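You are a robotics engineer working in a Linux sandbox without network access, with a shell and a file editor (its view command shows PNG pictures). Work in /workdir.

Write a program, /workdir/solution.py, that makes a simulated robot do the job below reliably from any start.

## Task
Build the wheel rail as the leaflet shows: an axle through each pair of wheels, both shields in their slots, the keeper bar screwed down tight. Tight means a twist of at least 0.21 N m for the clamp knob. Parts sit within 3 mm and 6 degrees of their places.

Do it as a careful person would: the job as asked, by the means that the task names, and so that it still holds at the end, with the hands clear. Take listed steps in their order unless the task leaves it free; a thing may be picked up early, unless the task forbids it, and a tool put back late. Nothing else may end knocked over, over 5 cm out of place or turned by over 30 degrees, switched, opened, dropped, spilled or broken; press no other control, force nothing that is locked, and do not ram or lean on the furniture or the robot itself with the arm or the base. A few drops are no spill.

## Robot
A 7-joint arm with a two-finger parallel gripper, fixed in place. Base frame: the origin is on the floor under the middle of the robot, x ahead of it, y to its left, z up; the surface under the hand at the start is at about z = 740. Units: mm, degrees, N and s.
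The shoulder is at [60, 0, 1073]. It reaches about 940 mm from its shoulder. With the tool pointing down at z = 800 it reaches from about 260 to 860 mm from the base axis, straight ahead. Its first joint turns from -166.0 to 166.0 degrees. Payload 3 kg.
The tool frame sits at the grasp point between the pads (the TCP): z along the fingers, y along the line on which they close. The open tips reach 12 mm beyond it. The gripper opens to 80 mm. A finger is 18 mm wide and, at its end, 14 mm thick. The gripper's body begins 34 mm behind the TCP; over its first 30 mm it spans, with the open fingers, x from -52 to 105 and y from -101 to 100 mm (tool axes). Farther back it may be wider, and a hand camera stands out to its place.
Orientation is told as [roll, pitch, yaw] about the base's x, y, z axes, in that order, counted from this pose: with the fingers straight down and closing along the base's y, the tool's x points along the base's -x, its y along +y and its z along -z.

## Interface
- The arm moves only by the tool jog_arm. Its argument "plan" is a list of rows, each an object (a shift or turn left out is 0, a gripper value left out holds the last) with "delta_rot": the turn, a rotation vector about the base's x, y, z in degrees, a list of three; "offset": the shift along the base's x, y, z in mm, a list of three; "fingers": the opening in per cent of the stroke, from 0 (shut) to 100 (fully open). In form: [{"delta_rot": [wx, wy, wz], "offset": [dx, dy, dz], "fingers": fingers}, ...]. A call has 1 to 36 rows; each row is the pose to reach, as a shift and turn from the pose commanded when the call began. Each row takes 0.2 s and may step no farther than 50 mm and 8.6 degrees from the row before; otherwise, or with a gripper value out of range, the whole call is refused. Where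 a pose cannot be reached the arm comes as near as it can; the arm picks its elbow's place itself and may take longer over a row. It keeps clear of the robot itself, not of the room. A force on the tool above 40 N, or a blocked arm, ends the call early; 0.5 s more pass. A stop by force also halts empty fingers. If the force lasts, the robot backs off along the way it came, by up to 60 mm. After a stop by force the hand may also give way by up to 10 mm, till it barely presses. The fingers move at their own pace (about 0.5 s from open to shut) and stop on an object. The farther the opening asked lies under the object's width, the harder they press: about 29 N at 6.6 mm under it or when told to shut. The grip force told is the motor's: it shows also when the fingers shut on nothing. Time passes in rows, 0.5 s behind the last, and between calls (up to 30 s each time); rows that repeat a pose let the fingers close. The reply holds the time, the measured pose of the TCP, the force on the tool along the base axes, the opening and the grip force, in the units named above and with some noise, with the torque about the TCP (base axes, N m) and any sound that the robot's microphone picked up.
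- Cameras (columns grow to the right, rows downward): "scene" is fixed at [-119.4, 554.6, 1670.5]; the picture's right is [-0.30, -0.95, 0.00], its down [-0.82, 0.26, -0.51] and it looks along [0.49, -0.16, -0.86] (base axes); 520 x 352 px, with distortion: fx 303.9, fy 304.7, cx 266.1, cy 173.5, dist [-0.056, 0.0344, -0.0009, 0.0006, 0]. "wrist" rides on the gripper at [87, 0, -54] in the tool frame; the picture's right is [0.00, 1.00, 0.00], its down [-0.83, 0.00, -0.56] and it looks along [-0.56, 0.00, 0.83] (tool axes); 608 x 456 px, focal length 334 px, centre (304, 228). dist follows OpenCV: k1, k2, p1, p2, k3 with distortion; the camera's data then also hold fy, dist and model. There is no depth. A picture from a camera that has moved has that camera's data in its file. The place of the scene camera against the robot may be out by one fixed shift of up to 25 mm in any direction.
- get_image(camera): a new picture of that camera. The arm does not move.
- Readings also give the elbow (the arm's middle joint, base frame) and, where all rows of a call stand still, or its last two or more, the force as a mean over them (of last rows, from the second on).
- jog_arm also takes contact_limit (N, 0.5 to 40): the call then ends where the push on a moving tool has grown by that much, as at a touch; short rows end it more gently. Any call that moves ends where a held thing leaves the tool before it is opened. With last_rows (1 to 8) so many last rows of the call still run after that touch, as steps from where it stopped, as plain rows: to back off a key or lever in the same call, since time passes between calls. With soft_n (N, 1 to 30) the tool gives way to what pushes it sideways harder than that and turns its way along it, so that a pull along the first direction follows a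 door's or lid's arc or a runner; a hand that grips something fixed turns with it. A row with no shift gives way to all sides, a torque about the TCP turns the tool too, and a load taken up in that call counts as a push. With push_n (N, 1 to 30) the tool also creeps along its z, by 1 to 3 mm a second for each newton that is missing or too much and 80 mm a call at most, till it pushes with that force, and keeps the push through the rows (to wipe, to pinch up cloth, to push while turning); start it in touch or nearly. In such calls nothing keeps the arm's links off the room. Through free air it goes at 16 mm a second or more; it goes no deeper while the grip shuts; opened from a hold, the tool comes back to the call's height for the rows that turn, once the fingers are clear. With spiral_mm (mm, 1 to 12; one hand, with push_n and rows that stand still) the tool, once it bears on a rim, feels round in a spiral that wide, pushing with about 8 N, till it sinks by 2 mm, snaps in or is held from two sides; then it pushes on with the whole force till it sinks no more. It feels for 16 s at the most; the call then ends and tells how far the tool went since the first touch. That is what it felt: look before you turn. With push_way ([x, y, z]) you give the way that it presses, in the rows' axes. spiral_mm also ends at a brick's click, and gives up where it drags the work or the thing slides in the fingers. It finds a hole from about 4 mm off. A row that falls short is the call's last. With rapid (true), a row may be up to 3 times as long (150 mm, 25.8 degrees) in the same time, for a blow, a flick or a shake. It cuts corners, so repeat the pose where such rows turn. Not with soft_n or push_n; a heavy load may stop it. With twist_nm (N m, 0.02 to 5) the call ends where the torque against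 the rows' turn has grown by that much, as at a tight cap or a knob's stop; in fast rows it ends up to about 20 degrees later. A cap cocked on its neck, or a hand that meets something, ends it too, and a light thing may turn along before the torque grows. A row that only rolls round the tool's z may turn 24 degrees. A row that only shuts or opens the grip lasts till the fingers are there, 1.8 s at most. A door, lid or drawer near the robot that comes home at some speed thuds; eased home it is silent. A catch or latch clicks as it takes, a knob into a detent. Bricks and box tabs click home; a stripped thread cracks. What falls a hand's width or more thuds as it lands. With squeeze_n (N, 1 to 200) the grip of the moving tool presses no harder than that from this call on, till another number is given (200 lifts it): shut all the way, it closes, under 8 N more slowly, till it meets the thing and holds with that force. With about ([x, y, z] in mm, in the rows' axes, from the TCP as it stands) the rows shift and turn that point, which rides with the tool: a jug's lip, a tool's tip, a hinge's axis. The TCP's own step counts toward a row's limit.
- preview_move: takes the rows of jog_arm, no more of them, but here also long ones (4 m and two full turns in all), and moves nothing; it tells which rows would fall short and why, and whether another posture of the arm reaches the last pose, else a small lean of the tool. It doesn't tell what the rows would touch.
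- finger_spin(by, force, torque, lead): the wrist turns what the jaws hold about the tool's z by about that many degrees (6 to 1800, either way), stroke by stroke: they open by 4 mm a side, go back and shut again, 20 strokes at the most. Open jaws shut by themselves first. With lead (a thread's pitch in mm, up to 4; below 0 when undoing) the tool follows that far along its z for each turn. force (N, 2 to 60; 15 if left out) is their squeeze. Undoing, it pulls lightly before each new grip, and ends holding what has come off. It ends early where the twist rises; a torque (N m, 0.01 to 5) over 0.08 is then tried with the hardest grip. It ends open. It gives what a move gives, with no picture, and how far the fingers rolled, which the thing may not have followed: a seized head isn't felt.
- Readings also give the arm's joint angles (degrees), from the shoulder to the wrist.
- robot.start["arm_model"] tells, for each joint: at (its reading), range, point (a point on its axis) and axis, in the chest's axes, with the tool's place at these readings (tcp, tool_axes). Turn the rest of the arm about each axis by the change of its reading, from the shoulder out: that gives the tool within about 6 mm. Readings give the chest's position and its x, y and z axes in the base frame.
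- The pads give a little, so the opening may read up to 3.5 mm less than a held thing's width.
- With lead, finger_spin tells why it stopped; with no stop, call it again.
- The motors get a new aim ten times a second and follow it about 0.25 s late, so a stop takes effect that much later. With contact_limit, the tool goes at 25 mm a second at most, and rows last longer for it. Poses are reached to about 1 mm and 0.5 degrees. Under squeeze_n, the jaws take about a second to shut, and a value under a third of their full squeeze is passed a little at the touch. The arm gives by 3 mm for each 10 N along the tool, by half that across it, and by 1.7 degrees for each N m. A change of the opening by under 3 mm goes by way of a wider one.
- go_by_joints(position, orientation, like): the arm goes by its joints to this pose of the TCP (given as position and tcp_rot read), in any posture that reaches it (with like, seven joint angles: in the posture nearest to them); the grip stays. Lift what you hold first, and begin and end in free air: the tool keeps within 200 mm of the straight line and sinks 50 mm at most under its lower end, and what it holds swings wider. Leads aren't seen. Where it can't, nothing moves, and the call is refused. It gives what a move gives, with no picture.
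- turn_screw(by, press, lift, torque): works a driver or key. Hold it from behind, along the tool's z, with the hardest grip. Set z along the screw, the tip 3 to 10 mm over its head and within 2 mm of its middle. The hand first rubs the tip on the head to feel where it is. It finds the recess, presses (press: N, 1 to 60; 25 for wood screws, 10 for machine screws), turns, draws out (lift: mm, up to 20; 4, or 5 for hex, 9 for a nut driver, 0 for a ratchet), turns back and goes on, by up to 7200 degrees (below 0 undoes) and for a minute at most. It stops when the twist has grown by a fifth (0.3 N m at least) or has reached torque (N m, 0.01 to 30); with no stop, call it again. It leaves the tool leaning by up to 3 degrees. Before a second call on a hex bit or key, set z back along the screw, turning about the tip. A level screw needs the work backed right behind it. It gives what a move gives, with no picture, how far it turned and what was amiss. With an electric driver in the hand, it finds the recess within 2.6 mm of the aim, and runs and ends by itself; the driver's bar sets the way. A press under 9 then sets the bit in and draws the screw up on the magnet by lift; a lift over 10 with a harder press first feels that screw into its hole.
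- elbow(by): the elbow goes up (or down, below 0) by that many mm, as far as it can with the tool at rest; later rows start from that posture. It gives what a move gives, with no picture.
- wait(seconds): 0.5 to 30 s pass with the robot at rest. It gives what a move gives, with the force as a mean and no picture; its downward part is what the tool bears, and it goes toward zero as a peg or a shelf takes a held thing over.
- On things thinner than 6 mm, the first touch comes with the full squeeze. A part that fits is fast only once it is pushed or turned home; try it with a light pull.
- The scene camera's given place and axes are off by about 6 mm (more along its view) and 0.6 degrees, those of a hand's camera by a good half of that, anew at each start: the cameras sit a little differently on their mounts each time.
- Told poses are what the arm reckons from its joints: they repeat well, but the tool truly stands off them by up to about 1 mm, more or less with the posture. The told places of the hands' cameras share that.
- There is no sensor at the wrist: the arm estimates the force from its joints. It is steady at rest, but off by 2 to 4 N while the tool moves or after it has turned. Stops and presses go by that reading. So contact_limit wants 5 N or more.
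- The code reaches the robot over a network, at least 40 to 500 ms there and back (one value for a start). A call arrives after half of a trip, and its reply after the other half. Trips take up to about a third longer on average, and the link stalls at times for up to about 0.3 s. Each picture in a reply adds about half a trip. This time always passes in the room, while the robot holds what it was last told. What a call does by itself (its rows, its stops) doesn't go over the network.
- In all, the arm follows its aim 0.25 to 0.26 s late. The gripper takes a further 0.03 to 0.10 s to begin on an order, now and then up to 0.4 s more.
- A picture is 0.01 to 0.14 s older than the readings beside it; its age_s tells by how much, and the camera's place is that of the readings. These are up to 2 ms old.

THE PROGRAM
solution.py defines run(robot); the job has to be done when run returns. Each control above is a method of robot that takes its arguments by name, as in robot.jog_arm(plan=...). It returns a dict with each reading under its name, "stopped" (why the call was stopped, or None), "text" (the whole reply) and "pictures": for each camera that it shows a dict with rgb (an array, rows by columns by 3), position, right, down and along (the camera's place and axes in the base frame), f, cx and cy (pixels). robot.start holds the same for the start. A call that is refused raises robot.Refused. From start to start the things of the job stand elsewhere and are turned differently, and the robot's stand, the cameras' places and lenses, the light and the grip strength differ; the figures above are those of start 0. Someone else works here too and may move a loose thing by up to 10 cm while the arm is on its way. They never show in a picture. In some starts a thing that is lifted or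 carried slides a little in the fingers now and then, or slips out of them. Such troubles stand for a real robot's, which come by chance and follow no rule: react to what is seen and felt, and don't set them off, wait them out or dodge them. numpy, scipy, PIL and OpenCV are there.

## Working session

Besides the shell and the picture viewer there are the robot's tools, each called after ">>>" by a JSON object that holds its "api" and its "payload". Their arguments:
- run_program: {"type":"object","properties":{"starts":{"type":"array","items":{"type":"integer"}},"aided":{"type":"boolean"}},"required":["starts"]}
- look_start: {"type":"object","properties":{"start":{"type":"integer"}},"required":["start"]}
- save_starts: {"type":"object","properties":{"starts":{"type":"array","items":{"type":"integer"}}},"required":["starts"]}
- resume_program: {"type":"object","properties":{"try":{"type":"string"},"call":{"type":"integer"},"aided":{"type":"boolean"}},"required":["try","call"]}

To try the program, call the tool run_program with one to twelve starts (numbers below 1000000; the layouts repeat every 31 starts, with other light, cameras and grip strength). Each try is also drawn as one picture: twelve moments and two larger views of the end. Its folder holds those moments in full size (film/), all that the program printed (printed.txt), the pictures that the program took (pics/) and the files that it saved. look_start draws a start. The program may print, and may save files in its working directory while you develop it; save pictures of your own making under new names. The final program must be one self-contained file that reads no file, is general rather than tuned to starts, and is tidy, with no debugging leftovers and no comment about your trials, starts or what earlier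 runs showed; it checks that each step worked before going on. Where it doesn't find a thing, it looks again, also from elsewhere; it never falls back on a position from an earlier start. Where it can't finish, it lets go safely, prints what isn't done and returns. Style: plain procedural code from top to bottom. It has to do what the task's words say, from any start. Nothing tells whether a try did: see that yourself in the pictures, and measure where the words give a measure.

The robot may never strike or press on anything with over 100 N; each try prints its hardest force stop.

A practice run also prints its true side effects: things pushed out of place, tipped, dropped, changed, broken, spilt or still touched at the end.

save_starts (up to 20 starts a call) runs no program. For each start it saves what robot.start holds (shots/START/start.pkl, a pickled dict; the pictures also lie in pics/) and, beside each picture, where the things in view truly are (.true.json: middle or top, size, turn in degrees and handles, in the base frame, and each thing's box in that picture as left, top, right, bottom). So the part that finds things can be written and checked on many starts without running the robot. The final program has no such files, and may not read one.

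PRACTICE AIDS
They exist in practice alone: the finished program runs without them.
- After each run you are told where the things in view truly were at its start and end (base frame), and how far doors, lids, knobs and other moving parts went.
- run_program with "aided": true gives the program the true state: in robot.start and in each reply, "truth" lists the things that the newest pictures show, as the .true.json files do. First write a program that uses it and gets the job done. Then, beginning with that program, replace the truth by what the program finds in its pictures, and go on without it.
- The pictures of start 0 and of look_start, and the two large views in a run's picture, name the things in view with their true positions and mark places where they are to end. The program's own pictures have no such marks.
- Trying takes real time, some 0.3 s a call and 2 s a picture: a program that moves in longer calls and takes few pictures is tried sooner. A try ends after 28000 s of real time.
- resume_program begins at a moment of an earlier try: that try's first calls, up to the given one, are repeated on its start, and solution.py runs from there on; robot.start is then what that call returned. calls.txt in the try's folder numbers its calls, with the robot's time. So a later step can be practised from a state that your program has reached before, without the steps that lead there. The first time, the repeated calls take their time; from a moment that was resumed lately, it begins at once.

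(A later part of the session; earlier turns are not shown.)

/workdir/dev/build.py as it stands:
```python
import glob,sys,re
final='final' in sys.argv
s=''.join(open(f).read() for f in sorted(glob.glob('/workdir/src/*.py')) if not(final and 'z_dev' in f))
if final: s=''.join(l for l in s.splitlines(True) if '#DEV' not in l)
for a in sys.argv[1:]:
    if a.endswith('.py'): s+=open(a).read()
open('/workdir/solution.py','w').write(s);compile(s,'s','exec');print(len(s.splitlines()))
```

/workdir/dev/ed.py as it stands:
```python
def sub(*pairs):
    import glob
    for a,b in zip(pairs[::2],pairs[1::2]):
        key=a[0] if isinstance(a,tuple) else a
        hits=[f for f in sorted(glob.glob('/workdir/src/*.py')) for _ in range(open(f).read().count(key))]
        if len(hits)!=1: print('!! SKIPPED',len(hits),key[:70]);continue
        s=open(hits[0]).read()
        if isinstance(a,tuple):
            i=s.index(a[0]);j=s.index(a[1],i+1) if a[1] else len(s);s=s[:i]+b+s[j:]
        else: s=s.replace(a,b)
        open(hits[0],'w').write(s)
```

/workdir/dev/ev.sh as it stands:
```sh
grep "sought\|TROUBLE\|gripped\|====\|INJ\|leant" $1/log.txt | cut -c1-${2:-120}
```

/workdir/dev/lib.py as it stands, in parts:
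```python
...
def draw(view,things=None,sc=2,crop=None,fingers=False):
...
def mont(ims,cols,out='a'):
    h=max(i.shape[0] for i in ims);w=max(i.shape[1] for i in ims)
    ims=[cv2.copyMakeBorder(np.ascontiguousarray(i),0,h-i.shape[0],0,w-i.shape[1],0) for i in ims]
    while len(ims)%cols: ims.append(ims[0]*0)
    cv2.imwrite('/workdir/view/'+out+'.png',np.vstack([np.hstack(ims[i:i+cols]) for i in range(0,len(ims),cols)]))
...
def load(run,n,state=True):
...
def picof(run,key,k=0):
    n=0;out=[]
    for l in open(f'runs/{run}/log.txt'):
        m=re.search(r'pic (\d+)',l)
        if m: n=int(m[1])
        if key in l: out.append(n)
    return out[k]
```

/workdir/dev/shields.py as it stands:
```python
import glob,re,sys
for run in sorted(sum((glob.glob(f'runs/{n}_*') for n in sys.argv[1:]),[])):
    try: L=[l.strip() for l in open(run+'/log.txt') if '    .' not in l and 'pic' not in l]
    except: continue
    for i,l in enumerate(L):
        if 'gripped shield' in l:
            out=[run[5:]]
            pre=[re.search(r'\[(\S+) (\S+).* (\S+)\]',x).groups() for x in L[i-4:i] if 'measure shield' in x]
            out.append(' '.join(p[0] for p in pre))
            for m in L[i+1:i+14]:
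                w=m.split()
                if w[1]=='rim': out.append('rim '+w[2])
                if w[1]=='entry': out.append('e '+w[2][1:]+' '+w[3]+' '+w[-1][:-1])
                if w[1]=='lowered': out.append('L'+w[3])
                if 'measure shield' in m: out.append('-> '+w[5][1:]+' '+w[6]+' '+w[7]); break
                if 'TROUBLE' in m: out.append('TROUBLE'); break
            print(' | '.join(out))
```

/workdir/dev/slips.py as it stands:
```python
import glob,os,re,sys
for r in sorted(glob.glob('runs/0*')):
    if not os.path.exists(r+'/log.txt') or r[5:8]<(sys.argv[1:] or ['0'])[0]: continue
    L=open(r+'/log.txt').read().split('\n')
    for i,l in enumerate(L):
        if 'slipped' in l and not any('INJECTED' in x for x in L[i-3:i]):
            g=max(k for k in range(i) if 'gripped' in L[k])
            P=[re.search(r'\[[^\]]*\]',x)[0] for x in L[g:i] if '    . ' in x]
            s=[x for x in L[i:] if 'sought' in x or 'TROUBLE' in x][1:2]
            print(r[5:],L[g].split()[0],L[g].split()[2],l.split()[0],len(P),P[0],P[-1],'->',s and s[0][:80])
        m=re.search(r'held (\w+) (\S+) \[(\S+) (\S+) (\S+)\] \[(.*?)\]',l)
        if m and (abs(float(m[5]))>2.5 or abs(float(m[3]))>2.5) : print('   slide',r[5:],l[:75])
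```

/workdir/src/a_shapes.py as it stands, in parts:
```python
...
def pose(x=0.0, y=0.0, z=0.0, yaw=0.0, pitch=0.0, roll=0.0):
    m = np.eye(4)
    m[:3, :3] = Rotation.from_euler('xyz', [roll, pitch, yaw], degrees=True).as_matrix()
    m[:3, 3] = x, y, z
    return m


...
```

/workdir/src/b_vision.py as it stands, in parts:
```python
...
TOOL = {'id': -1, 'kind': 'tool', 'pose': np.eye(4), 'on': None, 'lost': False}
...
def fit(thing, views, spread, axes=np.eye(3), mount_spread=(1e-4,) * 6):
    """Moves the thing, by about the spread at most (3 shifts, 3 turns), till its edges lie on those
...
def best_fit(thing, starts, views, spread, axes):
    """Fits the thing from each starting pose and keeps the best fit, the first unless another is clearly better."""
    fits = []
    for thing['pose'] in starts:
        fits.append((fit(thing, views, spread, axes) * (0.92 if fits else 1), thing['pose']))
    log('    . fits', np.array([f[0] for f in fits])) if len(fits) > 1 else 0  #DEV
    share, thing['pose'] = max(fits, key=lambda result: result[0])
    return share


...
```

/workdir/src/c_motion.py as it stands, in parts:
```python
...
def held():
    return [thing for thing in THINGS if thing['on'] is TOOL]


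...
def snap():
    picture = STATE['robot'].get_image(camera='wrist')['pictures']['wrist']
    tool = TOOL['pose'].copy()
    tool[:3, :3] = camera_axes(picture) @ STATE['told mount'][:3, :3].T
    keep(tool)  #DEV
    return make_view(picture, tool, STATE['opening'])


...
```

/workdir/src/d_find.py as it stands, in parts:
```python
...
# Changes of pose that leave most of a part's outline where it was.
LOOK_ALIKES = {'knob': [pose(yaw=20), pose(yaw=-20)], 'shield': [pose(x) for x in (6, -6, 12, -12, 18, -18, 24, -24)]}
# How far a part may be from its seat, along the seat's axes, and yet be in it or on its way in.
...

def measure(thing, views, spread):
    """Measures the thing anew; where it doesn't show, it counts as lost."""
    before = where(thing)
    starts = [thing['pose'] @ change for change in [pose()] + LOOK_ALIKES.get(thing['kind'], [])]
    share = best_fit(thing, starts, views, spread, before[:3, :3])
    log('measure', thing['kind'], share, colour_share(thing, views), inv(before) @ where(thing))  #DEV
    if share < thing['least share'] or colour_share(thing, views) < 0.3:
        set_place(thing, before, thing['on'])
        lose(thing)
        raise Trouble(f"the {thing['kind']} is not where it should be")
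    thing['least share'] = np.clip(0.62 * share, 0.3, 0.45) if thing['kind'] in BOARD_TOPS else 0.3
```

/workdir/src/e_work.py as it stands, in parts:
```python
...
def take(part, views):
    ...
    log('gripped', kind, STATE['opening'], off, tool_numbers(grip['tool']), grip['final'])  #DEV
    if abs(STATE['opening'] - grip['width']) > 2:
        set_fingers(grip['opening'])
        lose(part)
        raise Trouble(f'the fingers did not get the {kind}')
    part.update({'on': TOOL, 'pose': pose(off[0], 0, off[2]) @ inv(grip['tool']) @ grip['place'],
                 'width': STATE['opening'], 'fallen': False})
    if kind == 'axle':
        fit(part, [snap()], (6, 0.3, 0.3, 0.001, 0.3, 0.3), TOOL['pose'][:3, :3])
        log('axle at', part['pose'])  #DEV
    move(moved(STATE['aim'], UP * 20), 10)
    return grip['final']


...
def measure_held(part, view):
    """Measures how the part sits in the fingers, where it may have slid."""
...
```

```bash
cd /workdir; sed -i 's/(0.92 if fits else 1)/(0.84 if fits else 1)/' src/b_vision.py; python dev/slips.py | grep "slide" | grep -v wheel | cut -c1-100; python - <<'E' | cut -c1-150
exec(open('/workdir/dev/lib.py').read())
ims=[]
for r,n in (('026_start44',42),('026_start44',40),('026_start45',42)):
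    v=load(r,n)
    if not held(): v=load(r,n+1)
    a=held()[0];ims.append(draw(v,[a],sc=2,crop=(180,0,430,380)));measure_held(a,v)
mont(ims,3)
E
```

```text
   slide 014_start0 464 held shield 0.90 [-0.00 0.19 -2.77] [0.00 0.70 0.05]
   slide 014_start13 239 held axle 0.43 [-3.17 -0.06 -0.08] [0.00 0.82 -0.02]
   slide 014_start9 251 held axle 0.69 [-3.48 -0.01 -0.10] [0.00 0.95 -0.02]
   slide 016_start1 346 held shield 0.59 [-0.00 0.39 -4.12] [0.03 0.75 0.04]
   slide 016_start20 293 held axle 0.68 [-2.82 -0.09 -0.07] [-0.00 0.74 -0.01]
   slide 016_start28 296 held axle 0.63 [-2.61 -0.12 -0.05] [0.00 -0.04 -0.02]
   slide 019_start13 353 held axle 0.47 [3.42 0.37 9.61] [0.00 -0.69 0.07] [0.27 0.32 0.24 0.47]
   slide 019_start13 372 held axle 0.54 [1.02 -0.19 2.91] [0.00 -0.17 -0.04] [0.48 0.54 0.35 0.2
   slide 019_start13 409 held axle 0.50 [0.78 -0.41 8.75] [-0.00 -0.77 -0.04] [0.46 0.44 0.33 0.
   slide 019_start28 340 held axle 0.73 [-2.62 0.01 -0.20] [-0.00 0.39 -0.03] [0.73 0.47 0.32 0.
   slide 019_start28 474 held keeper 0.23 [-0.00 0.49 -2.94] [0.01 1.86 0.09] [0.23 0.22 0.21 0.
   slide 019_start3 444 held knob 0.51 [-2.10 -0.01 4.34] [-0.00 0.04 0.00] [0.44 0.51 0.49 0.0
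   slide 023_start24 485 held axle 0.53 [-0.07 0.02 11.2] [0.00 0.58 0.01] [0.42 0.32 0.47 0.51 
   slide 023_start24 510 held axle 0.60 [0.01 -0.32 10.4] [-0.00 -1.16 -0.03] [0.52 0.48 0.48 0.
   slide 024_start12 308 held knob 0.32 [4.18 0.10 3.80] [0.01 -0.01 0.00] [0.28 0.32 0.27 0.16 
   slide 024_start14 284 held knob 0.40 [-3.17 -0.00 1.78] [-0.00 0.05 0.00] [0.32 0.40 0.33 0.2
   slide 025_start52 216 held axle 0.54 [-0.01 0.51 6.84] [-0.00 -0.56 0.05] [0.44 0.25 0.54 0.4
   slide 025_start52 238 held axle 0.46 [0.00 0.39 9.49] [-0.00 -0.39 0.05] [0.45 0.22 0.45 0.46
   slide 025_start52 260 held axle 0.47 [-0.02 0.43 9.15] [0.00 0.72 0.04] [0.45 0.25 0.39 0.47 
   slide 025_start52 282 held axle 0.48 [0.01 0.56 6.78] [0.00 0.33 0.07] [0.43 0.32 0.48 0.44 0
   slide 025_start52 304 held axle 0.44 [-0.01 0.69 6.64] [-0.00 -0.51 0.12] [0.43 0.22 0.44 0.4
   slide 025_start52 361 held axle 0.51 [-0.00 0.60 6.38] [-0.00 -0.60 0.09] [0.45 0.30 0.51 0.3
   slide 025_start52 365 held axle 0.62 [-0.08 0.05 5.43] [-0.00 0.37 -0.00] [0.60 0.57 0.62 0.6
   slide 025_start52 382 held axle 0.51 [0.02 0.52 6.53] [-0.00 -0.50 0.06] [0.49 0.30 0.51 0.41
   slide 025_start52 403 held axle 0.48 [0.01 0.60 6.67] [-0.00 -0.36 0.09] [0.41 0.34 0.48 0.45
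   slide 025_start52 407 held axle 0.64 [-0.02 0.05 5.28] [0.00 -0.24 0.03] [0.62 0.56 0.64 0.49
   slide 025_start52 424 held axle 0.51 [-0.01 0.58 6.61] [-0.00 -1.13 0.07] [0.48 0.32 0.51 0.4
   slide 025_start52 479 held axle 0.51 [-0.02 0.36 12.9] [-0.00 -0.96 0.02] [0.46 0.21 0.46 0.4
   slide 025_start52 499 held axle 0.48 [0.04 0.58 12.3] [-0.00 -0.33 0.07] [0.44 0.32 0.44 0.47
   slide 025_start52 520 held axle 0.53 [0.01 0.58 6.88] [-0.00 -0.93 0.08] [0.33 0.29 0.53 0.38
   slide 025_start52 540 held axle 0.54 [0.00 0.64 6.70] [-0.00 -0.56 0.08] [0.37 0.29 0.54 0.34
   slide 025_start52 561 held axle 0.50 [-0.01 0.59 6.57] [0.00 -0.65 0.06] [0.45 0.23 0.50 0.49
   slide 025_start52 582 held axle 0.53 [-0.01 0.56 6.75] [0.00 0.05 0.07] [0.42 0.39 0.53 0.38 
   slide 025_start52 602 held axle 0.46 [-0.01 0.40 9.58] [0.00 0.19 0.02] [0.39 0.30 0.44 0.46 
   slide 025_start52 605 held axle 0.46 [0.00 0.35 3.07] [-0.00 -0.59 0.09] [0.40 0.46 0.42 0.33
   slide 025_start52 622 held axle 0.50 [0.00 0.61 6.50] [0.00 -0.95 0.09] [0.39 0.29 0.50 0.35 
   slide 025_start52 642 held axle 0.52 [-0.00 0.68 6.39] [0.00 -0.50 0.07] [0.39 0.35 0.52 0.31
   slide 025_start52 662 held axle 0.49 [-0.02 0.63 6.66] [-0.00 -1.21 0.09] [0.39 0.29 0.49 0.4
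   slide 025_start52 683 held axle 0.46 [0.00 0.61 6.98] [-0.00 -1.15 0.04] [0.42 0.22 0.46 0.28
   slide 025_start52 703 held axle 0.43 [0.01 0.42 6.57] [0.00 -0.35 0.02] [0.41 0.33 0.43 0.42 
   slide 026_start48 725 held knob 0.39 [-0.00 0.02 9.31] [-0.00 0.00 0.03] [0.10 0.07 0.28 0.39
    . fits [0.61 0.48 0.58 0.6  0.21]
held axle 0.61 [ 0.   -0.2  -0.33] [0.   0.42 0.03]
    . fits [0.85 0.33 0.25 0.37 0.4 ]
held axle 0.85 [ 0.   -0.51 -0.63] [ 0.   -0.94  0.  ]
    . fits [0.74 0.52 0.28 0.22 0.18]
held axle 0.74 [ 0.   -0.05 -0.01] [0.   0.11 0.06]
```

View /workdir/view/a.png

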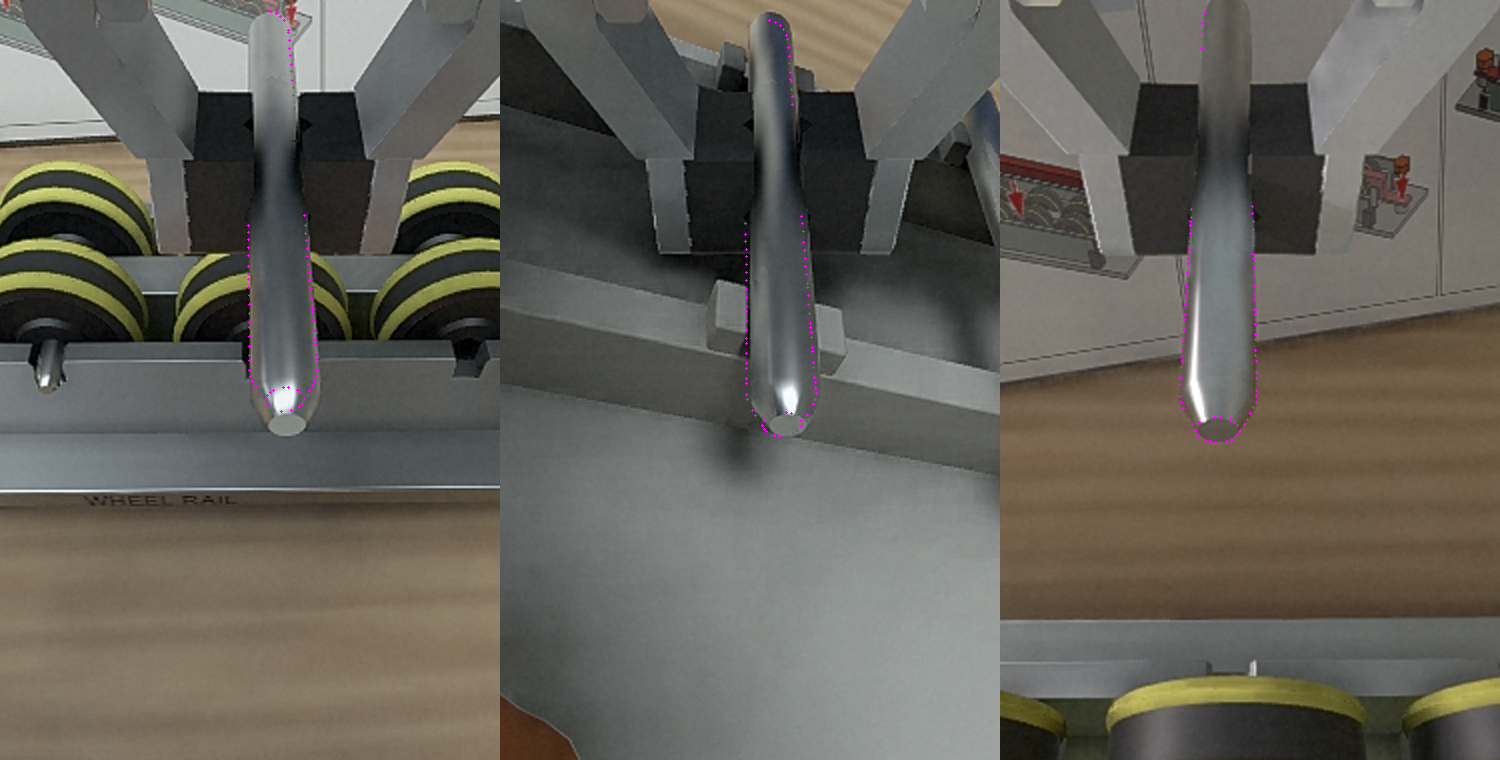

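```bash
cd /workdir; python - <<'E'
exec(open('dev/ed.py').read())
sub("""LOOK_ALIKES = {'knob': [pose(yaw=20), pose(yaw=-20)], 'shield': [pose(x) for x in (6, -6, 12, -12, 18, -18, 24, -24)]}""",
"""LOOK_ALIKES = {'knob': [pose(yaw=20), pose(yaw=-20)], 'axle': [pose(x) for x in (3, -3, 6, -6)],
               'shield': [pose(x) for x in (6, -6, 12, -12, 18, -18, 24, -24)]}""",
'''    starts = [thing['pose'] @ change for change in [pose()] + LOOK_ALIKES.get(thing['kind'], [])]
    share = best_fit(thing, starts, views, spread, before[:3, :3])
''','''    share = best_fit(thing, look_alikes(thing), views, spread, before[:3, :3])
''',
"def measure(thing, views, spread):",'''def look_alikes(thing):
    return [thing['pose'] @ change for change in [pose()] + LOOK_ALIKES.get(thing['kind'], [])]


def measure(thing, views, spread):''',
"        fit(part, [snap()], (6, 0.3, 0.3, 0.001, 0.3, 0.3), TOOL['pose'][:3, :3])",
"        best_fit(part, look_alikes(part), [snap()], (2, 0.6, 0.3, 0.001, 0.3, 0.3), TOOL['pose'][:3, :3])")
E
python - <<'E' | cut -c1-150
exec(open('/workdir/dev/lib.py').read())
import io,contextlib
for run in sorted(glob.glob('/workdir/runs/026_*')):
    run=os.path.basename(run)
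    for k in range(4):
        n=picof(run,'axle at',k); v=load(run,n); p=held()[0]
        b=io.StringIO()
        with contextlib.redirect_stdout(b):
            best_fit(p, look_alikes(p), [v], (2, 0.6, 0.3, 0.001, 0.3, 0.3), TOOL['pose'][:3, :3]); q=p['pose']
            v=load(run,n+1); p=held()[0]; o=p['pose']; p['pose']=q; measure_held(p,v)
        L=b.getvalue().split('\n')
        if abs(o[0,3]-q[0,3])>0.7 or float(L[2].split()[2])<0.68: print(run,L[0][10:],q[:3,3],round(o[0,3],2),L[1][10:])
E
```

```text
026_start44  [0.75 0.48 0.34 0.3  0.26] [ 0.18 -0.05  2.06] -3.46  [0.88 0.43 0.26 0.18 0.39]
026_start48  [0.6  0.28 0.25 0.31 0.16] [0.64 0.07 0.27] 0.7  [0.64 0.46 0.22 0.25 0.12]
026_start48  [0.61 0.34 0.23 0.39 0.16] [-0.02  0.07  0.26] -0.03  [0.56 0.41 0.31 0.23 0.18]
026_start48  [0.6  0.42 0.52 0.37 0.19] [ 0.05  0.07 -0.02] 0.11  [0.59 0.35 0.21 0.21 0.16]
026_start48  [0.69 0.39 0.5  0.38 0.21] [0.42 0.12 0.08] 0.46  [0.58 0.42 0.33 0.24 0.14]
026_start49  [0.78 0.42 0.32 0.42 0.23] [-0.58 -0.03  0.56] -0.62  [0.67 0.43 0.43 0.35 0.3 ]
026_start49  [0.61 0.51 0.31 0.31 0.19] [-0.92 -0.06  0.05] -0.98  [0.67 0.48 0.32 0.28 0.17]
```

```bash
cd /workdir; python dev/build.py
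```

```text
1696
```

>>> {"api": "run_program", "payload": {"starts": [40,49,52,51,58,31,32,34,36,37]}}

```text
start 40: the program ran to its end; ended at 741 s after 391 calls; force stops 0; side effects: none; picture: runs/027_start40/film.png
truly, at the start (base frame, mm): wheel rail frame middle [692.0, -16.0, 764.0], turned -92.0 degrees; rail wheel middle [523.0, 326.0, 779.0], turned -84.0 degrees; rail wheel middle [531.0, 239.0, 779.0], turned -84.0 degrees; rail wheel middle [584.0, 332.0, 779.0], turned -84.0 degrees; rail wheel middle [593.0, 245.0, 779.0], turned -84.0 degrees; rail wheel middle [646.0, 338.0, 779.0], turned -84.0 degrees; rail wheel middle [655.0, 251.0, 779.0], turned -84.0 degrees; rail wheel middle [708.0, 345.0, 779.0], turned -84.0 degrees; rail wheel middle [716.0, 257.0, 779.0], turned -84.0 degrees; steel axle middle [725.0, -294.0, 766.0], turned -93.0 degrees; steel axle middle [723.0, -338.0, 766.0], turned -93.0 degrees; steel axle middle [722.0, -382.0, 766.0], turned -93.0 degrees; steel axle middle [720.0, -426.0, 766.0], turned -93.0 degrees; side shield middle [480.0, -33.0, 768.0], turned -93.0 degrees; side shield middle [522.0, -35.0, 768.0], turned -93.0 degrees; keeper bar middle [566.0, -38.0, 764.0], turned -93.0 degrees
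truly, at the end (base frame, mm): wheel rail frame middle [691.0, -15.0, 764.0], turned -92.0 degrees; rail wheel middle [675.0, 82.0, 783.0], turned -92.0 degrees; rail wheel middle [715.0, 80.0, 783.0], turned -92.0 degrees; rail wheel middle [674.0, 18.0, 783.0], turned -92.0 degrees; rail wheel middle [712.0, 16.0, 783.0], turned -92.0 degrees; rail wheel middle [671.0, -47.0, 783.0], turned -92.0 degrees; rail wheel middle [709.0, -48.0, 783.0], turned -92.0 degrees; rail wheel middle [667.0, -110.0, 783.0], turned -92.0 degrees; rail wheel middle [707.0, -112.0, 783.0], turned -92.0 degrees; steel axle middle [690.0, -47.0, 784.0], turned -92.0 degrees; steel axle middle [687.0, -111.0, 784.0], turned -92.0 degrees; side shield middle [742.0, -18.0, 775.0], turned -92.0 degrees; side shield middle [641.0, -13.0, 775.0], turned -92.0 degrees; keeper bar middle [692.0, -16.0, 787.0], turned -92.0 degrees; clamp knob middle [698.0, 163.0, 784.0], turned 12.0 degrees; clamp knob middle [685.0, -193.0, 790.0], turned -142.0 degrees
Trouble: the wheel has slipped out of the fingers.
Trouble: a move fell short (out of reach).
Trouble: a move fell short (out of reach).
Trouble: a move fell short (out of reach).
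Trouble: a move fell short (out of reach).
Trouble: a move fell short (out of reach).
Trouble: a move fell short (out of reach).
Trouble: a move fell short (out of reach).
Not built in: knob

start 49: the program ran to its end; ended at 746 s after 365 calls; force stops 0; side effects: none; picture: runs/027_start49/film.png
truly, at the start (base frame, mm): wheel rail frame middle [469.0, 531.0, 764.0], turned -31.0 degrees; rail wheel middle [28.0, 710.0, 779.0], turned -67.0 degrees; rail wheel middle [63.0, 629.0, 779.0], turned -67.0 degrees; rail wheel middle [85.0, 735.0, 779.0], turned -67.0 degrees; rail wheel middle [120.0, 654.0, 779.0], turned -67.0 degrees; rail wheel middle [142.0, 759.0, 779.0], turned -67.0 degrees; rail wheel middle [177.0, 678.0, 779.0], turned -67.0 degrees; rail wheel middle [199.0, 784.0, 779.0], turned -67.0 degrees; rail wheel middle [234.0, 703.0, 779.0], turned -67.0 degrees; steel axle middle [618.0, 309.0, 766.0], turned -45.0 degrees; steel axle middle [649.0, 277.0, 766.0], turned -45.0 degrees; steel axle middle [680.0, 246.0, 766.0], turned -45.0 degrees; steel axle middle [711.0, 215.0, 766.0], turned -45.0 degrees; side shield middle [307.0, 344.0, 768.0], turned -41.0 degrees; side shield middle [334.0, 375.0, 768.0], turned -41.0 degrees; keeper bar middle [363.0, 409.0, 764.0], turned -41.0 degrees
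truly, at the end (base frame, mm): wheel rail frame middle [469.0, 531.0, 764.0], turned -31.0 degrees; rail wheel middle [431.0, 530.0, 783.0], turned -31.0 degrees; rail wheel middle [397.0, 598.0, 783.0], turned -31.0 degrees; rail wheel middle [487.0, 498.0, 783.0], turned -31.0 degrees; rail wheel middle [377.0, 564.0, 783.0], turned -31.0 degrees; rail wheel middle [562.0, 499.0, 783.0], turned -31.0 degrees; rail wheel middle [452.0, 565.0, 783.0], turned -31.0 degrees; rail wheel middle [541.0, 465.0, 783.0], turned -31.0 degrees; rail wheel middle [507.0, 531.0, 783.0], turned -31.0 degrees; steel axle middle [442.0, 548.0, 784.0], turned -31.0 degrees; steel axle middle [497.0, 514.0, 784.0], turned -31.0 degrees; steel axle middle [551.0, 481.0, 784.0], turned -31.0 degrees; side shield middle [495.0, 574.0, 775.0], turned -31.0 degrees; side shield middle [442.0, 488.0, 775.0], turned -31.0 degrees; keeper bar middle [469.0, 531.0, 787.0], turned -31.0 degrees; clamp knob middle [316.0, 623.0, 784.0], turned 12.0 degrees
The wheel rail is built.

start 52: the program ran to its end; ended at 808 s after 371 calls; force stops 0; side effects: none; picture: runs/027_start52/film.png
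truly, at the start (base frame, mm): wheel rail frame middle [440.0, 518.0, 764.0], turned -51.0 degrees; rail wheel middle [27.0, 727.0, 779.0], turned -65.0 degrees; rail wheel middle [65.0, 648.0, 779.0], turned -65.0 degrees; rail wheel middle [83.0, 754.0, 779.0], turned -65.0 degrees; rail wheel middle [121.0, 674.0, 779.0], turned -65.0 degrees; rail wheel middle [139.0, 780.0, 779.0], turned -65.0 degrees; rail wheel middle [177.0, 701.0, 779.0], turned -65.0 degrees; rail wheel middle [195.0, 807.0, 779.0], turned -65.0 degrees; rail wheel middle [233.0, 728.0, 779.0], turned -65.0 degrees; steel axle middle [578.0, 236.0, 766.0], turned -49.0 degrees; steel axle middle [607.0, 202.0, 766.0], turned -49.0 degrees; steel axle middle [636.0, 169.0, 766.0], turned -49.0 degrees; steel axle middle [665.0, 136.0, 766.0], turned -49.0 degrees; side shield middle [243.0, 319.0, 768.0], turned -48.0 degrees; side shield middle [274.0, 347.0, 768.0], turned -48.0 degrees; keeper bar middle [359.0, 421.0, 759.0], turned -48.0 degrees
truly, at the end (base frame, mm): wheel rail frame middle [441.0, 517.0, 764.0], turned -51.0 degrees; rail wheel middle [404.0, 530.0, 783.0], turned -51.0 degrees; rail wheel middle [396.0, 605.0, 783.0], turned -51.0 degrees; rail wheel middle [446.0, 480.0, 783.0], turned -51.0 degrees; rail wheel middle [365.0, 580.0, 783.0], turned -51.0 degrees; rail wheel middle [516.0, 455.0, 783.0], turned -51.0 degrees; rail wheel middle [436.0, 555.0, 783.0], turned -51.0 degrees; rail wheel middle [485.0, 430.0, 783.0], turned -51.0 degrees; rail wheel middle [476.0, 505.0, 783.0], turned -51.0 degrees; steel axle middle [420.0, 542.0, 784.0], turned -51.0 degrees; steel axle middle [461.0, 493.0, 784.0], turned -51.0 degrees; steel axle middle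 [501.0, 443.0, 784.0], turned -51.0 degrees; side shield middle [479.0, 550.0, 775.0], turned -51.0 degrees; side shield middle [401.0, 486.0, 775.0], turned -51.0 degrees; keeper bar middle [440.0, 518.0, 787.0], turned -51.0 degrees; clamp knob middle [552.0, 379.0, 784.0], turned -79.0 degrees
The wheel rail is built.

start 51: the program ran to its end; ended at 1315 s after 548 calls; force stops 0; side effects: none; picture: runs/027_start51/film.png
truly, at the start (base frame, mm): wheel rail frame middle [485.0, 493.0, 764.0], turned -50.0 degrees; rail wheel middle [156.0, 702.0, 779.0], turned -38.0 degrees; rail wheel middle [225.0, 648.0, 779.0], turned -38.0 degrees; rail wheel middle [194.0, 751.0, 779.0], turned -38.0 degrees; rail wheel middle [263.0, 697.0, 779.0], turned -38.0 degrees; rail wheel middle [232.0, 800.0, 779.0], turned -38.0 degrees; rail wheel middle [301.0, 745.0, 779.0], turned -38.0 degrees; rail wheel middle [271.0, 848.0, 779.0], turned -38.0 degrees; rail wheel middle [340.0, 794.0, 779.0], turned -38.0 degrees; steel axle middle [708.0, 330.0, 766.0], turned -51.0 degrees; steel axle middle [736.0, 296.0, 766.0], turned -51.0 degrees; steel axle middle [764.0, 262.0, 766.0], turned -51.0 degrees; steel axle middle [792.0, 228.0, 766.0], turned -51.0 degrees; side shield middle [290.0, 322.0, 768.0], turned -45.0 degrees; side shield middle [319.0, 352.0, 768.0], turned -45.0 degrees; keeper bar middle [332.0, 413.0, 764.0], turned 131.0 degrees
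truly, at the end (base frame, mm): wheel rail frame middle [485.0, 493.0, 764.0], turned -50.0 degrees; rail wheel middle [408.0, 554.0, 783.0], turned -50.0 degrees; rail wheel middle [438.0, 579.0, 783.0], turned -50.0 degrees; rail wheel middle [449.0, 505.0, 783.0], turned -50.0 degrees; rail wheel middle [479.0, 530.0, 783.0], turned -50.0 degrees; rail wheel middle [490.0, 456.0, 783.0], turned -50.0 degrees; rail wheel middle [521.0, 482.0, 783.0], turned -50.0 degrees; rail wheel middle [532.0, 407.0, 783.0], turned -50.0 degrees; rail wheel middle [562.0, 433.0, 783.0], turned -50.0 degrees; steel axle middle [463.0, 517.0, 784.0], turned -50.0 degrees; steel axle middle [506.0, 469.0, 784.0], turned -50.0 degrees; steel axle middle [547.0, 420.0, 784.0], turned -50.0 degrees; side shield middle [524.0, 525.0, 775.0], turned -50.0 degrees; side shield middle [446.0, 461.0, 775.0], turned -50.0 degrees; keeper bar middle [484.0, 492.0, 787.0], turned 130.0 degrees; clamp knob middle [599.0, 357.0, 784.0], turned -59.0 degrees
Trouble: the shield is not where it should be.
The wheel rail is built.

start 58: the program ran to its end; ended at 249 s after 146 calls; force stops 0; side effects: none; picture: runs/027_start58/film.png
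truly, at the start (base frame, mm): wheel rail frame middle [430.0, 467.0, 764.0], turned -46.0 degrees; rail wheel middle [45.0, 667.0, 779.0], turned -37.0 degrees; rail wheel middle [115.0, 614.0, 779.0], turned -37.0 degrees; rail wheel middle [82.0, 716.0, 779.0], turned -37.0 degrees; rail wheel middle [153.0, 663.0, 779.0], turned -37.0 degrees; rail wheel middle [120.0, 765.0, 779.0], turned -37.0 degrees; rail wheel middle [190.0, 712.0, 779.0], turned -37.0 degrees; rail wheel middle [157.0, 815.0, 779.0], turned -37.0 degrees; rail wheel middle [227.0, 762.0, 779.0], turned -37.0 degrees; steel axle middle [547.0, 238.0, 766.0], turned -45.0 degrees; steel axle middle [578.0, 207.0, 766.0], turned -45.0 degrees; steel axle middle [609.0, 176.0, 766.0], turned -45.0 degrees; steel axle middle [640.0, 145.0, 766.0], turned -45.0 degrees; side shield middle [246.0, 290.0, 768.0], turned -41.0 degrees; side shield middle [274.0, 322.0, 768.0], turned -41.0 degrees; keeper bar middle [184.0, 264.0, 759.0], turned -44.0 degrees
truly, at the end (base frame, mm): wheel rail frame middle [430.0, 467.0, 764.0], turned -46.0 degrees; rail wheel middle [351.0, 522.0, 783.0], turned -46.0 degrees; rail wheel middle [380.0, 549.0, 783.0], turned -46.0 degrees; rail wheel middle [395.0, 475.0, 783.0], turned -46.0 degrees; rail wheel middle [423.0, 502.0, 783.0], turned -46.0 degrees; rail wheel middle [439.0, 429.0, 783.0], turned -47.0 degrees; rail wheel middle [468.0, 456.0, 783.0], turned -46.0 degrees; rail wheel middle [510.0, 412.0, 783.0], turned -47.0 degrees; rail wheel middle [506.0, 537.0, 750.0], turned -105.0 degrees; steel axle middle [547.0, 238.0, 766.0], turned -45.0 degrees; steel axle middle [578.0, 207.0, 766.0], turned -45.0 degrees; steel axle middle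 [609.0, 176.0, 766.0], turned -45.0 degrees; steel axle middle [640.0, 145.0, 766.0], turned -45.0 degrees; side shield middle [246.0, 290.0, 768.0], turned -41.0 degrees; side shield middle [274.0, 322.0, 768.0], turned -41.0 degrees; keeper bar middle [184.0, 264.0, 759.0], turned -44.0 degrees
Trouble: the wheel has slipped out of the fingers.
Trouble: the hand cannot get at the wheel.
Trouble: the hand cannot get at the wheel.
Trouble: the hand cannot get at the wheel.
Not built in: wheel, axle, axle, axle, axle, shield, shield, keeper, knob, knob

start 31: the program ran to its end; ended at 740 s after 365 calls; force stops 0; side effects: none; picture: runs/027_start31/film.png
truly, at the start (base frame, mm): wheel rail frame middle [472.0, 481.0, 764.0], turned -40.0 degrees; rail wheel middle [56.0, 639.0, 779.0], turned -61.0 degrees; rail wheel middle [99.0, 562.0, 779.0], turned -61.0 degrees; rail wheel middle [110.0, 669.0, 779.0], turned -61.0 degrees; rail wheel middle [153.0, 593.0, 779.0], turned -61.0 degrees; rail wheel middle [164.0, 700.0, 779.0], turned -61.0 degrees; rail wheel middle [207.0, 623.0, 779.0], turned -61.0 degrees; rail wheel middle [218.0, 730.0, 779.0], turned -61.0 degrees; rail wheel middle [261.0, 653.0, 779.0], turned -61.0 degrees; steel axle middle [594.0, 249.0, 766.0], turned -43.0 degrees; steel axle middle [626.0, 219.0, 766.0], turned -43.0 degrees; steel axle middle [659.0, 189.0, 766.0], turned -43.0 degrees; steel axle middle [691.0, 159.0, 766.0], turned -43.0 degrees; side shield middle [287.0, 287.0, 768.0], turned -45.0 degrees; side shield middle [317.0, 317.0, 768.0], turned -45.0 degrees; keeper bar middle [392.0, 389.0, 759.0], turned 140.0 degrees
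truly, at the end (base frame, mm): wheel rail frame middle [473.0, 480.0, 764.0], turned -40.0 degrees; rail wheel middle [461.0, 517.0, 783.0], turned -40.0 degrees; rail wheel middle [412.0, 557.0, 783.0], turned -40.0 degrees; rail wheel middle [510.0, 475.0, 783.0], turned -40.0 degrees; rail wheel middle [386.0, 527.0, 783.0], turned -40.0 degrees; rail wheel middle [559.0, 434.0, 783.0], turned -40.0 degrees; rail wheel middle [435.0, 487.0, 783.0], turned -40.0 degrees; rail wheel middle [533.0, 404.0, 783.0], turned -40.0 degrees; rail wheel middle [484.0, 445.0, 783.0], turned -40.0 degrees; steel axle middle [448.0, 501.0, 784.0], turned -40.0 degrees; steel axle middle [497.0, 460.0, 784.0], turned -40.0 degrees; steel axle middle [545.0, 418.0, 784.0], turned -40.0 degrees; side shield middle [505.0, 519.0, 775.0], turned -40.0 degrees; side shield middle [439.0, 443.0, 775.0], turned -40.0 degrees; keeper bar middle [472.0, 480.0, 787.0], turned 140.0 degrees; clamp knob middle [337.0, 596.0, 784.0], turned 7.0 degrees
The wheel rail is built.

start 32: the program ran to its end; ended at 791 s after 367 calls; force stops 0; side effects: none; picture: runs/027_start32/film.png
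truly, at the start (base frame, mm): wheel rail frame middle [452.0, 480.0, 764.0], turned -44.0 degrees; rail wheel middle [16.0, 562.0, 779.0], turned -33.0 degrees; rail wheel middle [89.0, 514.0, 779.0], turned -33.0 degrees; rail wheel middle [50.0, 614.0, 779.0], turned -33.0 degrees; rail wheel middle [123.0, 566.0, 779.0], turned -33.0 degrees; rail wheel middle [83.0, 666.0, 779.0], turned -33.0 degrees; rail wheel middle [157.0, 618.0, 779.0], turned -33.0 degrees; rail wheel middle [117.0, 718.0, 779.0], turned -33.0 degrees; rail wheel middle [191.0, 670.0, 779.0], turned -33.0 degrees; steel axle middle [699.0, 290.0, 766.0], turned -49.0 degrees; steel axle middle [728.0, 257.0, 766.0], turned -49.0 degrees; steel axle middle [756.0, 223.0, 766.0], turned -49.0 degrees; steel axle middle [785.0, 190.0, 766.0], turned -49.0 degrees; side shield middle [275.0, 285.0, 768.0], turned -46.0 degrees; side shield middle [305.0, 314.0, 768.0], turned -46.0 degrees; keeper bar middle [336.0, 344.0, 764.0], turned -46.0 degrees
truly, at the end (base frame, mm): wheel rail frame middle [451.0, 480.0, 764.0], turned -44.0 degrees; rail wheel middle [369.0, 532.0, 783.0], turned -44.0 degrees; rail wheel middle [396.0, 561.0, 783.0], turned -44.0 degrees; rail wheel middle [414.0, 488.0, 783.0], turned -44.0 degrees; rail wheel middle [442.0, 516.0, 783.0], turned -44.0 degrees; rail wheel middle [461.0, 443.0, 783.0], turned -44.0 degrees; rail wheel middle [488.0, 472.0, 783.0], turned -44.0 degrees; rail wheel middle [508.0, 400.0, 783.0], turned -44.0 degrees; rail wheel middle [535.0, 428.0, 783.0], turned -44.0 degrees; steel axle middle [428.0, 502.0, 784.0], turned -44.0 degrees; steel axle middle [475.0, 458.0, 784.0], turned -44.0 degrees; steel axle middle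 [521.0, 414.0, 784.0], turned -44.0 degrees; side shield middle [487.0, 516.0, 775.0], turned -44.0 degrees; side shield middle [416.0, 444.0, 775.0], turned -44.0 degrees; keeper bar middle [451.0, 480.0, 787.0], turned -44.0 degrees; clamp knob middle [580.0, 358.0, 784.0], turned -173.0 degrees
The wheel rail is built.

start 34: the program ran to its end; ended at 781 s after 374 calls; force stops 0; side effects: none; picture: runs/027_start34/film.png
truly, at the start (base frame, mm): wheel rail frame middle [380.0, 471.0, 764.0], turned 153.0 degrees; rail wheel middle [33.0, 762.0, 779.0], turned -75.0 degrees; rail wheel middle [55.0, 677.0, 779.0], turned -75.0 degrees; rail wheel middle [93.0, 778.0, 779.0], turned -75.0 degrees; rail wheel middle [115.0, 693.0, 779.0], turned -75.0 degrees; rail wheel middle [153.0, 794.0, 779.0], turned -75.0 degrees; rail wheel middle [175.0, 709.0, 779.0], turned -75.0 degrees; rail wheel middle [213.0, 809.0, 779.0], turned -75.0 degrees; rail wheel middle [235.0, 724.0, 779.0], turned -75.0 degrees; steel axle middle [547.0, 238.0, 766.0], turned -45.0 degrees; steel axle middle [578.0, 207.0, 766.0], turned -45.0 degrees; steel axle middle [609.0, 176.0, 766.0], turned -45.0 degrees; steel axle middle [640.0, 145.0, 766.0], turned -45.0 degrees; side shield middle [217.0, 254.0, 768.0], turned -46.0 degrees; side shield middle [247.0, 284.0, 768.0], turned -46.0 degrees; keeper bar middle [279.0, 314.0, 764.0], turned -46.0 degrees
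truly, at the end (base frame, mm): wheel rail frame middle [379.0, 470.0, 764.0], turned 153.0 degrees; rail wheel middle [417.0, 473.0, 783.0], turned -27.0 degrees; rail wheel middle [303.0, 532.0, 783.0], turned -27.0 degrees; rail wheel middle [399.0, 438.0, 783.0], turned -27.0 degrees; rail wheel middle [285.0, 497.0, 783.0], turned -27.0 degrees; rail wheel middle [474.0, 444.0, 783.0], turned -27.0 degrees; rail wheel middle [360.0, 502.0, 783.0], turned -27.0 degrees; rail wheel middle [456.0, 409.0, 783.0], turned -27.0 degrees; rail wheel middle [342.0, 468.0, 783.0], turned -27.0 degrees; steel axle middle [351.0, 485.0, 784.0], turned -27.0 degrees; steel axle middle [408.0, 456.0, 784.0], turned -27.0 degrees; steel axle middle [465.0, 426.0, 784.0], turned -27.0 degrees; side shield middle [403.0, 514.0, 775.0], turned -27.0 degrees; side shield middle [356.0, 426.0, 775.0], turned -27.0 degrees; keeper bar middle [380.0, 470.0, 787.0], turned -27.0 degrees; clamp knob middle [537.0, 388.0, 784.0], turned 64.0 degrees
The wheel rail is built.

start 36: the program ran to its end; ended at 827 s after 408 calls; force stops 0; side effects: none; picture: runs/027_start36/film.png
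truly, at the start (base frame, mm): wheel rail frame middle [551.0, 462.0, 764.0], turned -50.0 degrees; rail wheel middle [90.0, 555.0, 779.0], turned -42.0 degrees; rail wheel middle [155.0, 496.0, 779.0], turned -42.0 degrees; rail wheel middle [131.0, 601.0, 779.0], turned -42.0 degrees; rail wheel middle [197.0, 542.0, 779.0], turned -42.0 degrees; rail wheel middle [173.0, 647.0, 779.0], turned -42.0 degrees; rail wheel middle [238.0, 588.0, 779.0], turned -42.0 degrees; rail wheel middle [214.0, 693.0, 779.0], turned -42.0 degrees; rail wheel middle [280.0, 634.0, 779.0], turned -42.0 degrees; steel axle middle [649.0, 203.0, 766.0], turned -44.0 degrees; steel axle middle [681.0, 172.0, 766.0], turned -44.0 degrees; steel axle middle [713.0, 142.0, 766.0], turned -44.0 degrees; steel axle middle [745.0, 111.0, 766.0], turned -44.0 degrees; side shield middle [350.0, 286.0, 768.0], turned -46.0 degrees; side shield middle [380.0, 315.0, 768.0], turned -46.0 degrees; keeper bar middle [412.0, 346.0, 764.0], turned -46.0 degrees
truly, at the end (base frame, mm): wheel rail frame middle [551.0, 462.0, 764.0], turned -50.0 degrees; rail wheel middle [474.0, 523.0, 783.0], turned -50.0 degrees; rail wheel middle [504.0, 548.0, 783.0], turned -50.0 degrees; rail wheel middle [515.0, 474.0, 783.0], turned -50.0 degrees; rail wheel middle [546.0, 500.0, 783.0], turned -50.0 degrees; rail wheel middle [556.0, 425.0, 783.0], turned -50.0 degrees; rail wheel middle [587.0, 450.0, 783.0], turned -50.0 degrees; rail wheel middle [598.0, 376.0, 783.0], turned -50.0 degrees; rail wheel middle [628.0, 402.0, 783.0], turned -50.0 degrees; steel axle middle [529.0, 486.0, 784.0], turned -50.0 degrees; steel axle middle [572.0, 438.0, 784.0], turned -50.0 degrees; steel axle middle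 [612.0, 389.0, 784.0], turned -50.0 degrees; side shield middle [589.0, 494.0, 775.0], turned -50.0 degrees; side shield middle [512.0, 430.0, 775.0], turned -50.0 degrees; keeper bar middle [550.0, 462.0, 787.0], turned -50.0 degrees; clamp knob middle [436.0, 599.0, 784.0], turned -179.0 degrees
Trouble: the axle has slipped out of the fingers.
Trouble: the keeper has slipped out of the fingers.
The wheel rail is built.

start 37: the program ran to its end; ended at 799 s after 373 calls; force stops 0; side effects: none; picture: runs/027_start37/film.png
truly, at the start (base frame, mm): wheel rail frame middle [479.0, 465.0, 764.0], turned -45.0 degrees; rail wheel middle [83.0, 593.0, 779.0], turned -24.0 degrees; rail wheel middle [164.0, 558.0, 779.0], turned -24.0 degrees; rail wheel middle [108.0, 650.0, 779.0], turned -24.0 degrees; rail wheel middle [189.0, 614.0, 779.0], turned -24.0 degrees; rail wheel middle [134.0, 707.0, 779.0], turned -24.0 degrees; rail wheel middle [214.0, 671.0, 779.0], turned -24.0 degrees; rail wheel middle [159.0, 763.0, 779.0], turned -24.0 degrees; rail wheel middle [239.0, 728.0, 779.0], turned -24.0 degrees; steel axle middle [629.0, 197.0, 766.0], turned -40.0 degrees; steel axle middle [663.0, 168.0, 766.0], turned -40.0 degrees; steel axle middle [697.0, 140.0, 766.0], turned -40.0 degrees; steel axle middle [730.0, 112.0, 766.0], turned -40.0 degrees; side shield middle [284.0, 290.0, 768.0], turned -49.0 degrees; side shield middle [316.0, 317.0, 768.0], turned -49.0 degrees; keeper bar middle [357.0, 369.0, 762.0], turned -54.0 degrees
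truly, at the end (base frame, mm): wheel rail frame middle [479.0, 465.0, 764.0], turned -45.0 degrees; rail wheel middle [398.0, 519.0, 783.0], turned -45.0 degrees; rail wheel middle [426.0, 547.0, 783.0], turned -45.0 degrees; rail wheel middle [443.0, 474.0, 783.0], turned -45.0 degrees; rail wheel middle [471.0, 501.0, 783.0], turned -45.0 degrees; rail wheel middle [489.0, 429.0, 783.0], turned -45.0 degrees; rail wheel middle [516.0, 456.0, 783.0], turned -45.0 degrees; rail wheel middle [533.0, 384.0, 783.0], turned -45.0 degrees; rail wheel middle [561.0, 411.0, 783.0], turned -45.0 degrees; steel axle middle [456.0, 488.0, 784.0], turned -45.0 degrees; steel axle middle [502.0, 442.0, 784.0], turned -45.0 degrees; steel axle middle [547.0, 398.0, 784.0], turned -45.0 degrees; side shield middle [516.0, 500.0, 775.0], turned -45.0 degrees; side shield middle [444.0, 430.0, 775.0], turned -45.0 degrees; keeper bar middle [479.0, 465.0, 787.0], turned -45.0 degrees; clamp knob middle [605.0, 339.0, 784.0], turned 166.0 degrees
The wheel rail is built.
```

```bash
cd /workdir; python dev/slips.py 027; python dev/shields.py 027 | grep -v "| L-"; grep -B7 -A4 -m1 "TROUBLE a move" runs/027_start40/log.txt | cut -c1-300; n=$(grep -n "==== DONE 12" runs/027_start51/log.txt | cut -d: -f1); tail -n +$n runs/027_start51/log.txt | grep -v "    \. [0-9]" | head -34 | cut -c1-130; sh dev/ev.sh runs/027_start51 | tail -12;  sh dev/ev.sh runs/027_start58 | tail -14
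```

```text
027_start36 213 axle 217 3 [0.92 0.49 0.38 0.52 0.33] [632.6 242.4 882.2] -> 225 sought axle False [649.4 201.3 766.5 0.00 0.00 46.1]
027_start36 442 keeper 446 2 [411.5 345.7 801.0] [496.4 418.0 881.9] -> 468 sought keeper False [411.5 345.6 745.4 -0.00 0.00 -46.5]
027_start40 63 wheel 68 2 [521.8 327.1 819.6] [600.6 233.2 881.4] -> 88 sought wheel False [521.5 326.7 779.0 -0.00 -0.00 -84.2]
027_start58 168 wheel 175 2 [228.0 761.7 819.5] [511.6 410.1 882.5] -> 195 sought wheel True [507.2 536.6 748.1 -88.2 0.00 -154.7]
   slide 027_start58 215 held wheel 0.74 [4.06 -0.42 12.9] [0.03 0.00 -0.09]
725     . 4  [688.8 -199.9 811.2] [0.42 0.14 0.22] [0.06 0.12 -0.09] [1.6, 3.3, -4.2] 1.22 25.00 25.80 [-21, 58, -3, 65, 24, 86, 29] 
725 entry [8.47 0.44 -11.8 0.01 0.11 0.12]
727     . 8 {'contact_limit': 7} [688.5 -200.9 799.9] [0.12 -0.86 4.22] [0.15 0.17 -0.09] [0.1, -0.8, 1.1] 0.06 24.60 26.50 [-21, 59, -3, 65, 24, 86, 29] ["stopped in row 8: the force on the tool changed by as much as was asked; the commanded pose now lies on the row's line, as far along as the tool
727 lowered 0.00 3.22
730     . 8  [678.9 -200.1 800.1] [-0.93 0.50 0.17] [-0.14 0.03 -0.24] [-0.9, -0.7, 0.0] 0.52 24.60 26.60 [-21, 41, -3, 102, 56, 46, 54] 
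731     . 3  [679.3 -200.1 800.2] [-0.25 0.35 0.10] [-0.31 -0.13 0.06] [1.5, 0.3, -1.2] 0.36 36.80 0.00 [-21, 41, -3, 102, 56, 46, 54] 
734     . 25  [680.8 -196.3 802.4] [-3.50 -3.91 1.50] [-17.0 -27.4 96.8] [-0.4, -1.0, 0.7] 0.43 36.50 0.00 [14, 43, -34, 109, 87, 33, 119] ['out of reach, approached as far as the arm can: row 11 (row 11: joint 7 at its end (1 is at the shoulder); short by 1.0 mm and 5.0 degrees)']
734 TROUBLE a move fell short (out of reach) [680.8 -196.3 802.4 -160.5 -21.2 -26.7] 36.50
734   pic 88
736     . 15  [680.8 -196.4 802.3] [-3.50 -4.01 1.40] [-17.0 -27.4 96.8] [0.0, 0.6, 0.5] 0.44 36.80 0.00 [14, 43, -34, 109, 87, 34, 119] ['out of reach, approached as far as the arm can: row 1 (row 1: joint 7 at its end (1 is at the shoulder); short by 0.0 mm and 7.0 degrees)']
736 TROUBLE a move fell short (out of reach) [680.8 -196.4 802.3 -160.5 -21.2 -26.7] 36.80
736   pic 89
807 ==== DONE 12 axle
810   pic 75
810 measure shield tray 0.89 0.92 [0.10 0.73 0.00 -0.00 -0.00 0.08]
810     . fits [0.87 0.49 0.56 0.43 0.48 0.42 0.45 0.44 0.44]
810 measure shield 0.87 1.00 [0.31 -0.11 0.00 -0.00 -0.00 0.03]
815   pic 76
815 measure shield tray 0.85 0.90 [0.05 -0.01 0.00 -0.00 0.00 0.01]
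815     . fits [0.82 0.48 0.54 0.54 0.50 0.49 0.50 0.54 0.51]
815 measure shield 0.82 1.00 [-0.11 -0.41 0.02 -0.00 0.00 -0.06]
821 gripped shield 3.40 [-0.15 0.10 0.67] [395.1 54.5 788.4 81.0 -0.00 0.00] True
826   pic 77
826 measure frame 0.83 1.00 [0.40 -0.16 0.00 0.00 -0.00 0.03]
831 rim 0.21
834 entry [0.51 0.06 -22.6 0.19 -0.02 0.03]
843 lowered 1.80 -1.29
849   pic 78
849 measure frame 0.86 1.00 [-0.70 0.07 0.00 -0.00 0.00 0.06]
849     . fits [0.98 0.68 0.70 0.68 0.67 0.66 0.67 0.57 0.60]
849 measure shield 0.98 1.00 [0.26 -0.38 0.73 0.01 -0.03 -0.03]
849 ==== DONE 13 shield
852   pic 79
852 measure shield tray 0.72 0.93 [0.18 -0.23 0.00 0.00 -0.00 0.02]
852     . fits [0.80 0.53 0.49 0.53 0.50 0.51 0.49 0.51 0.48]
852 measure shield 0.80 0.19 [0.30 0.01 0.00 -0.00 0.00 -0.00]
852 TROUBLE the shield is not where it should be [357.1 394.3 901.9 179.8 -26.0 -134.5] 79.80
852   pic 80
856   pic 81
858   pic 82
861   pic 83
861 measure frame 0.74 1.00 [0.16 0.36 0.00 -0.00 -0.00 0.01]
861 measure wheel tray 0.61 0.78 [-0.53 -0.51 0.00 0.00 0.00 -0.16]
861 measure shield tray 0.73 0.91 [-0.45 0.07 0.00 0.00 -0.00 -0.00]
861 fallen shield 0.85 0.72 347 True [319.6 351.5 768.3 -0.20 -0.03 135.5]
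861 fallen shield 0.60 0.66 307 True [332.9 343.0 768.3 8.62 0.13 -44.5]
849 ==== DONE 13 shield
852 TROUBLE the shield is not where it should be [357.1 394.3 901.9 179.8 -26.0 -134.5] 79.80
861 sought shield False [319.1 351.9 768.4 0.00 -0.00 -44.5]
881 gripped shield 3.40 [-0.12 0.14 -0.09] [437.0 53.6 788.4 81.9 -0.00 -0.00] True
908 ==== DONE 14 shield
921 gripped keeper 16.00 [0.60 -0.03 -0.34] [495.1 56.7 780.9 74.3 -0.09 0.02] True
942 ==== DONE 15 keeper
955 gripped knob 25.00 [0.20 -0.09 0.18] [640.9 24.7 770.9 55.5 -0.01 0.00] True
1109 ==== DONE 16 knob
1138 sought knob True [549.2 146.6 739.9 0.97 -0.67 -52.6]
1157 gripped knob 25.00 [0.21 0.58 0.22] [510.3 16.7 762.3 49.9 0.15 -1.57] True
1312 ==== DONE 17 knob
125 gripped wheel 19.70 [0.22 0.12 -0.07] [723.8 79.6 799.8 63.5 -0.00 0.00] True
138 ==== DONE 5 wheel
146 gripped wheel 19.70 [0.12 0.84 -0.27] [767.5 85.5 799.8 57.5 -0.00 0.00] True
160 ==== DONE 6 wheel
168 gripped wheel 19.70 [0.05 0.60 -0.18] [779.9 77.5 799.8 65.5 -0.00 0.00] True
175 TROUBLE the wheel has slipped out of the fingers [511.6 410.1 882.5 180.0 0.00 -46.3] 0.00
195 sought wheel True [507.2 536.6 748.1 -88.2 0.00 -154.7]
195 TROUBLE the hand cannot get at the wheel [465.6 593.6 920.1 -159.2 -14.3 -134.9] 79.40
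209 gripped wheel 19.70 [-0.56 0.36 0.08] [817.9 82.8 799.1 59.8 13.0 -7.54] True
223 ==== DONE 7 wheel
232 sought wheel True [507.5 536.2 748.0 -88.3 0.00 150.0]
232 TROUBLE the hand cannot get at the wheel [465.9 593.1 920.3 -159.2 -14.4 -135.1] 79.90
244 sought wheel True [507.7 536.3 747.9 -88.7 0.00 -165.0]
244 TROUBLE the hand cannot get at the wheel [466.3 593.1 920.7 -159.5 -14.2 -135.2] 79.90
```

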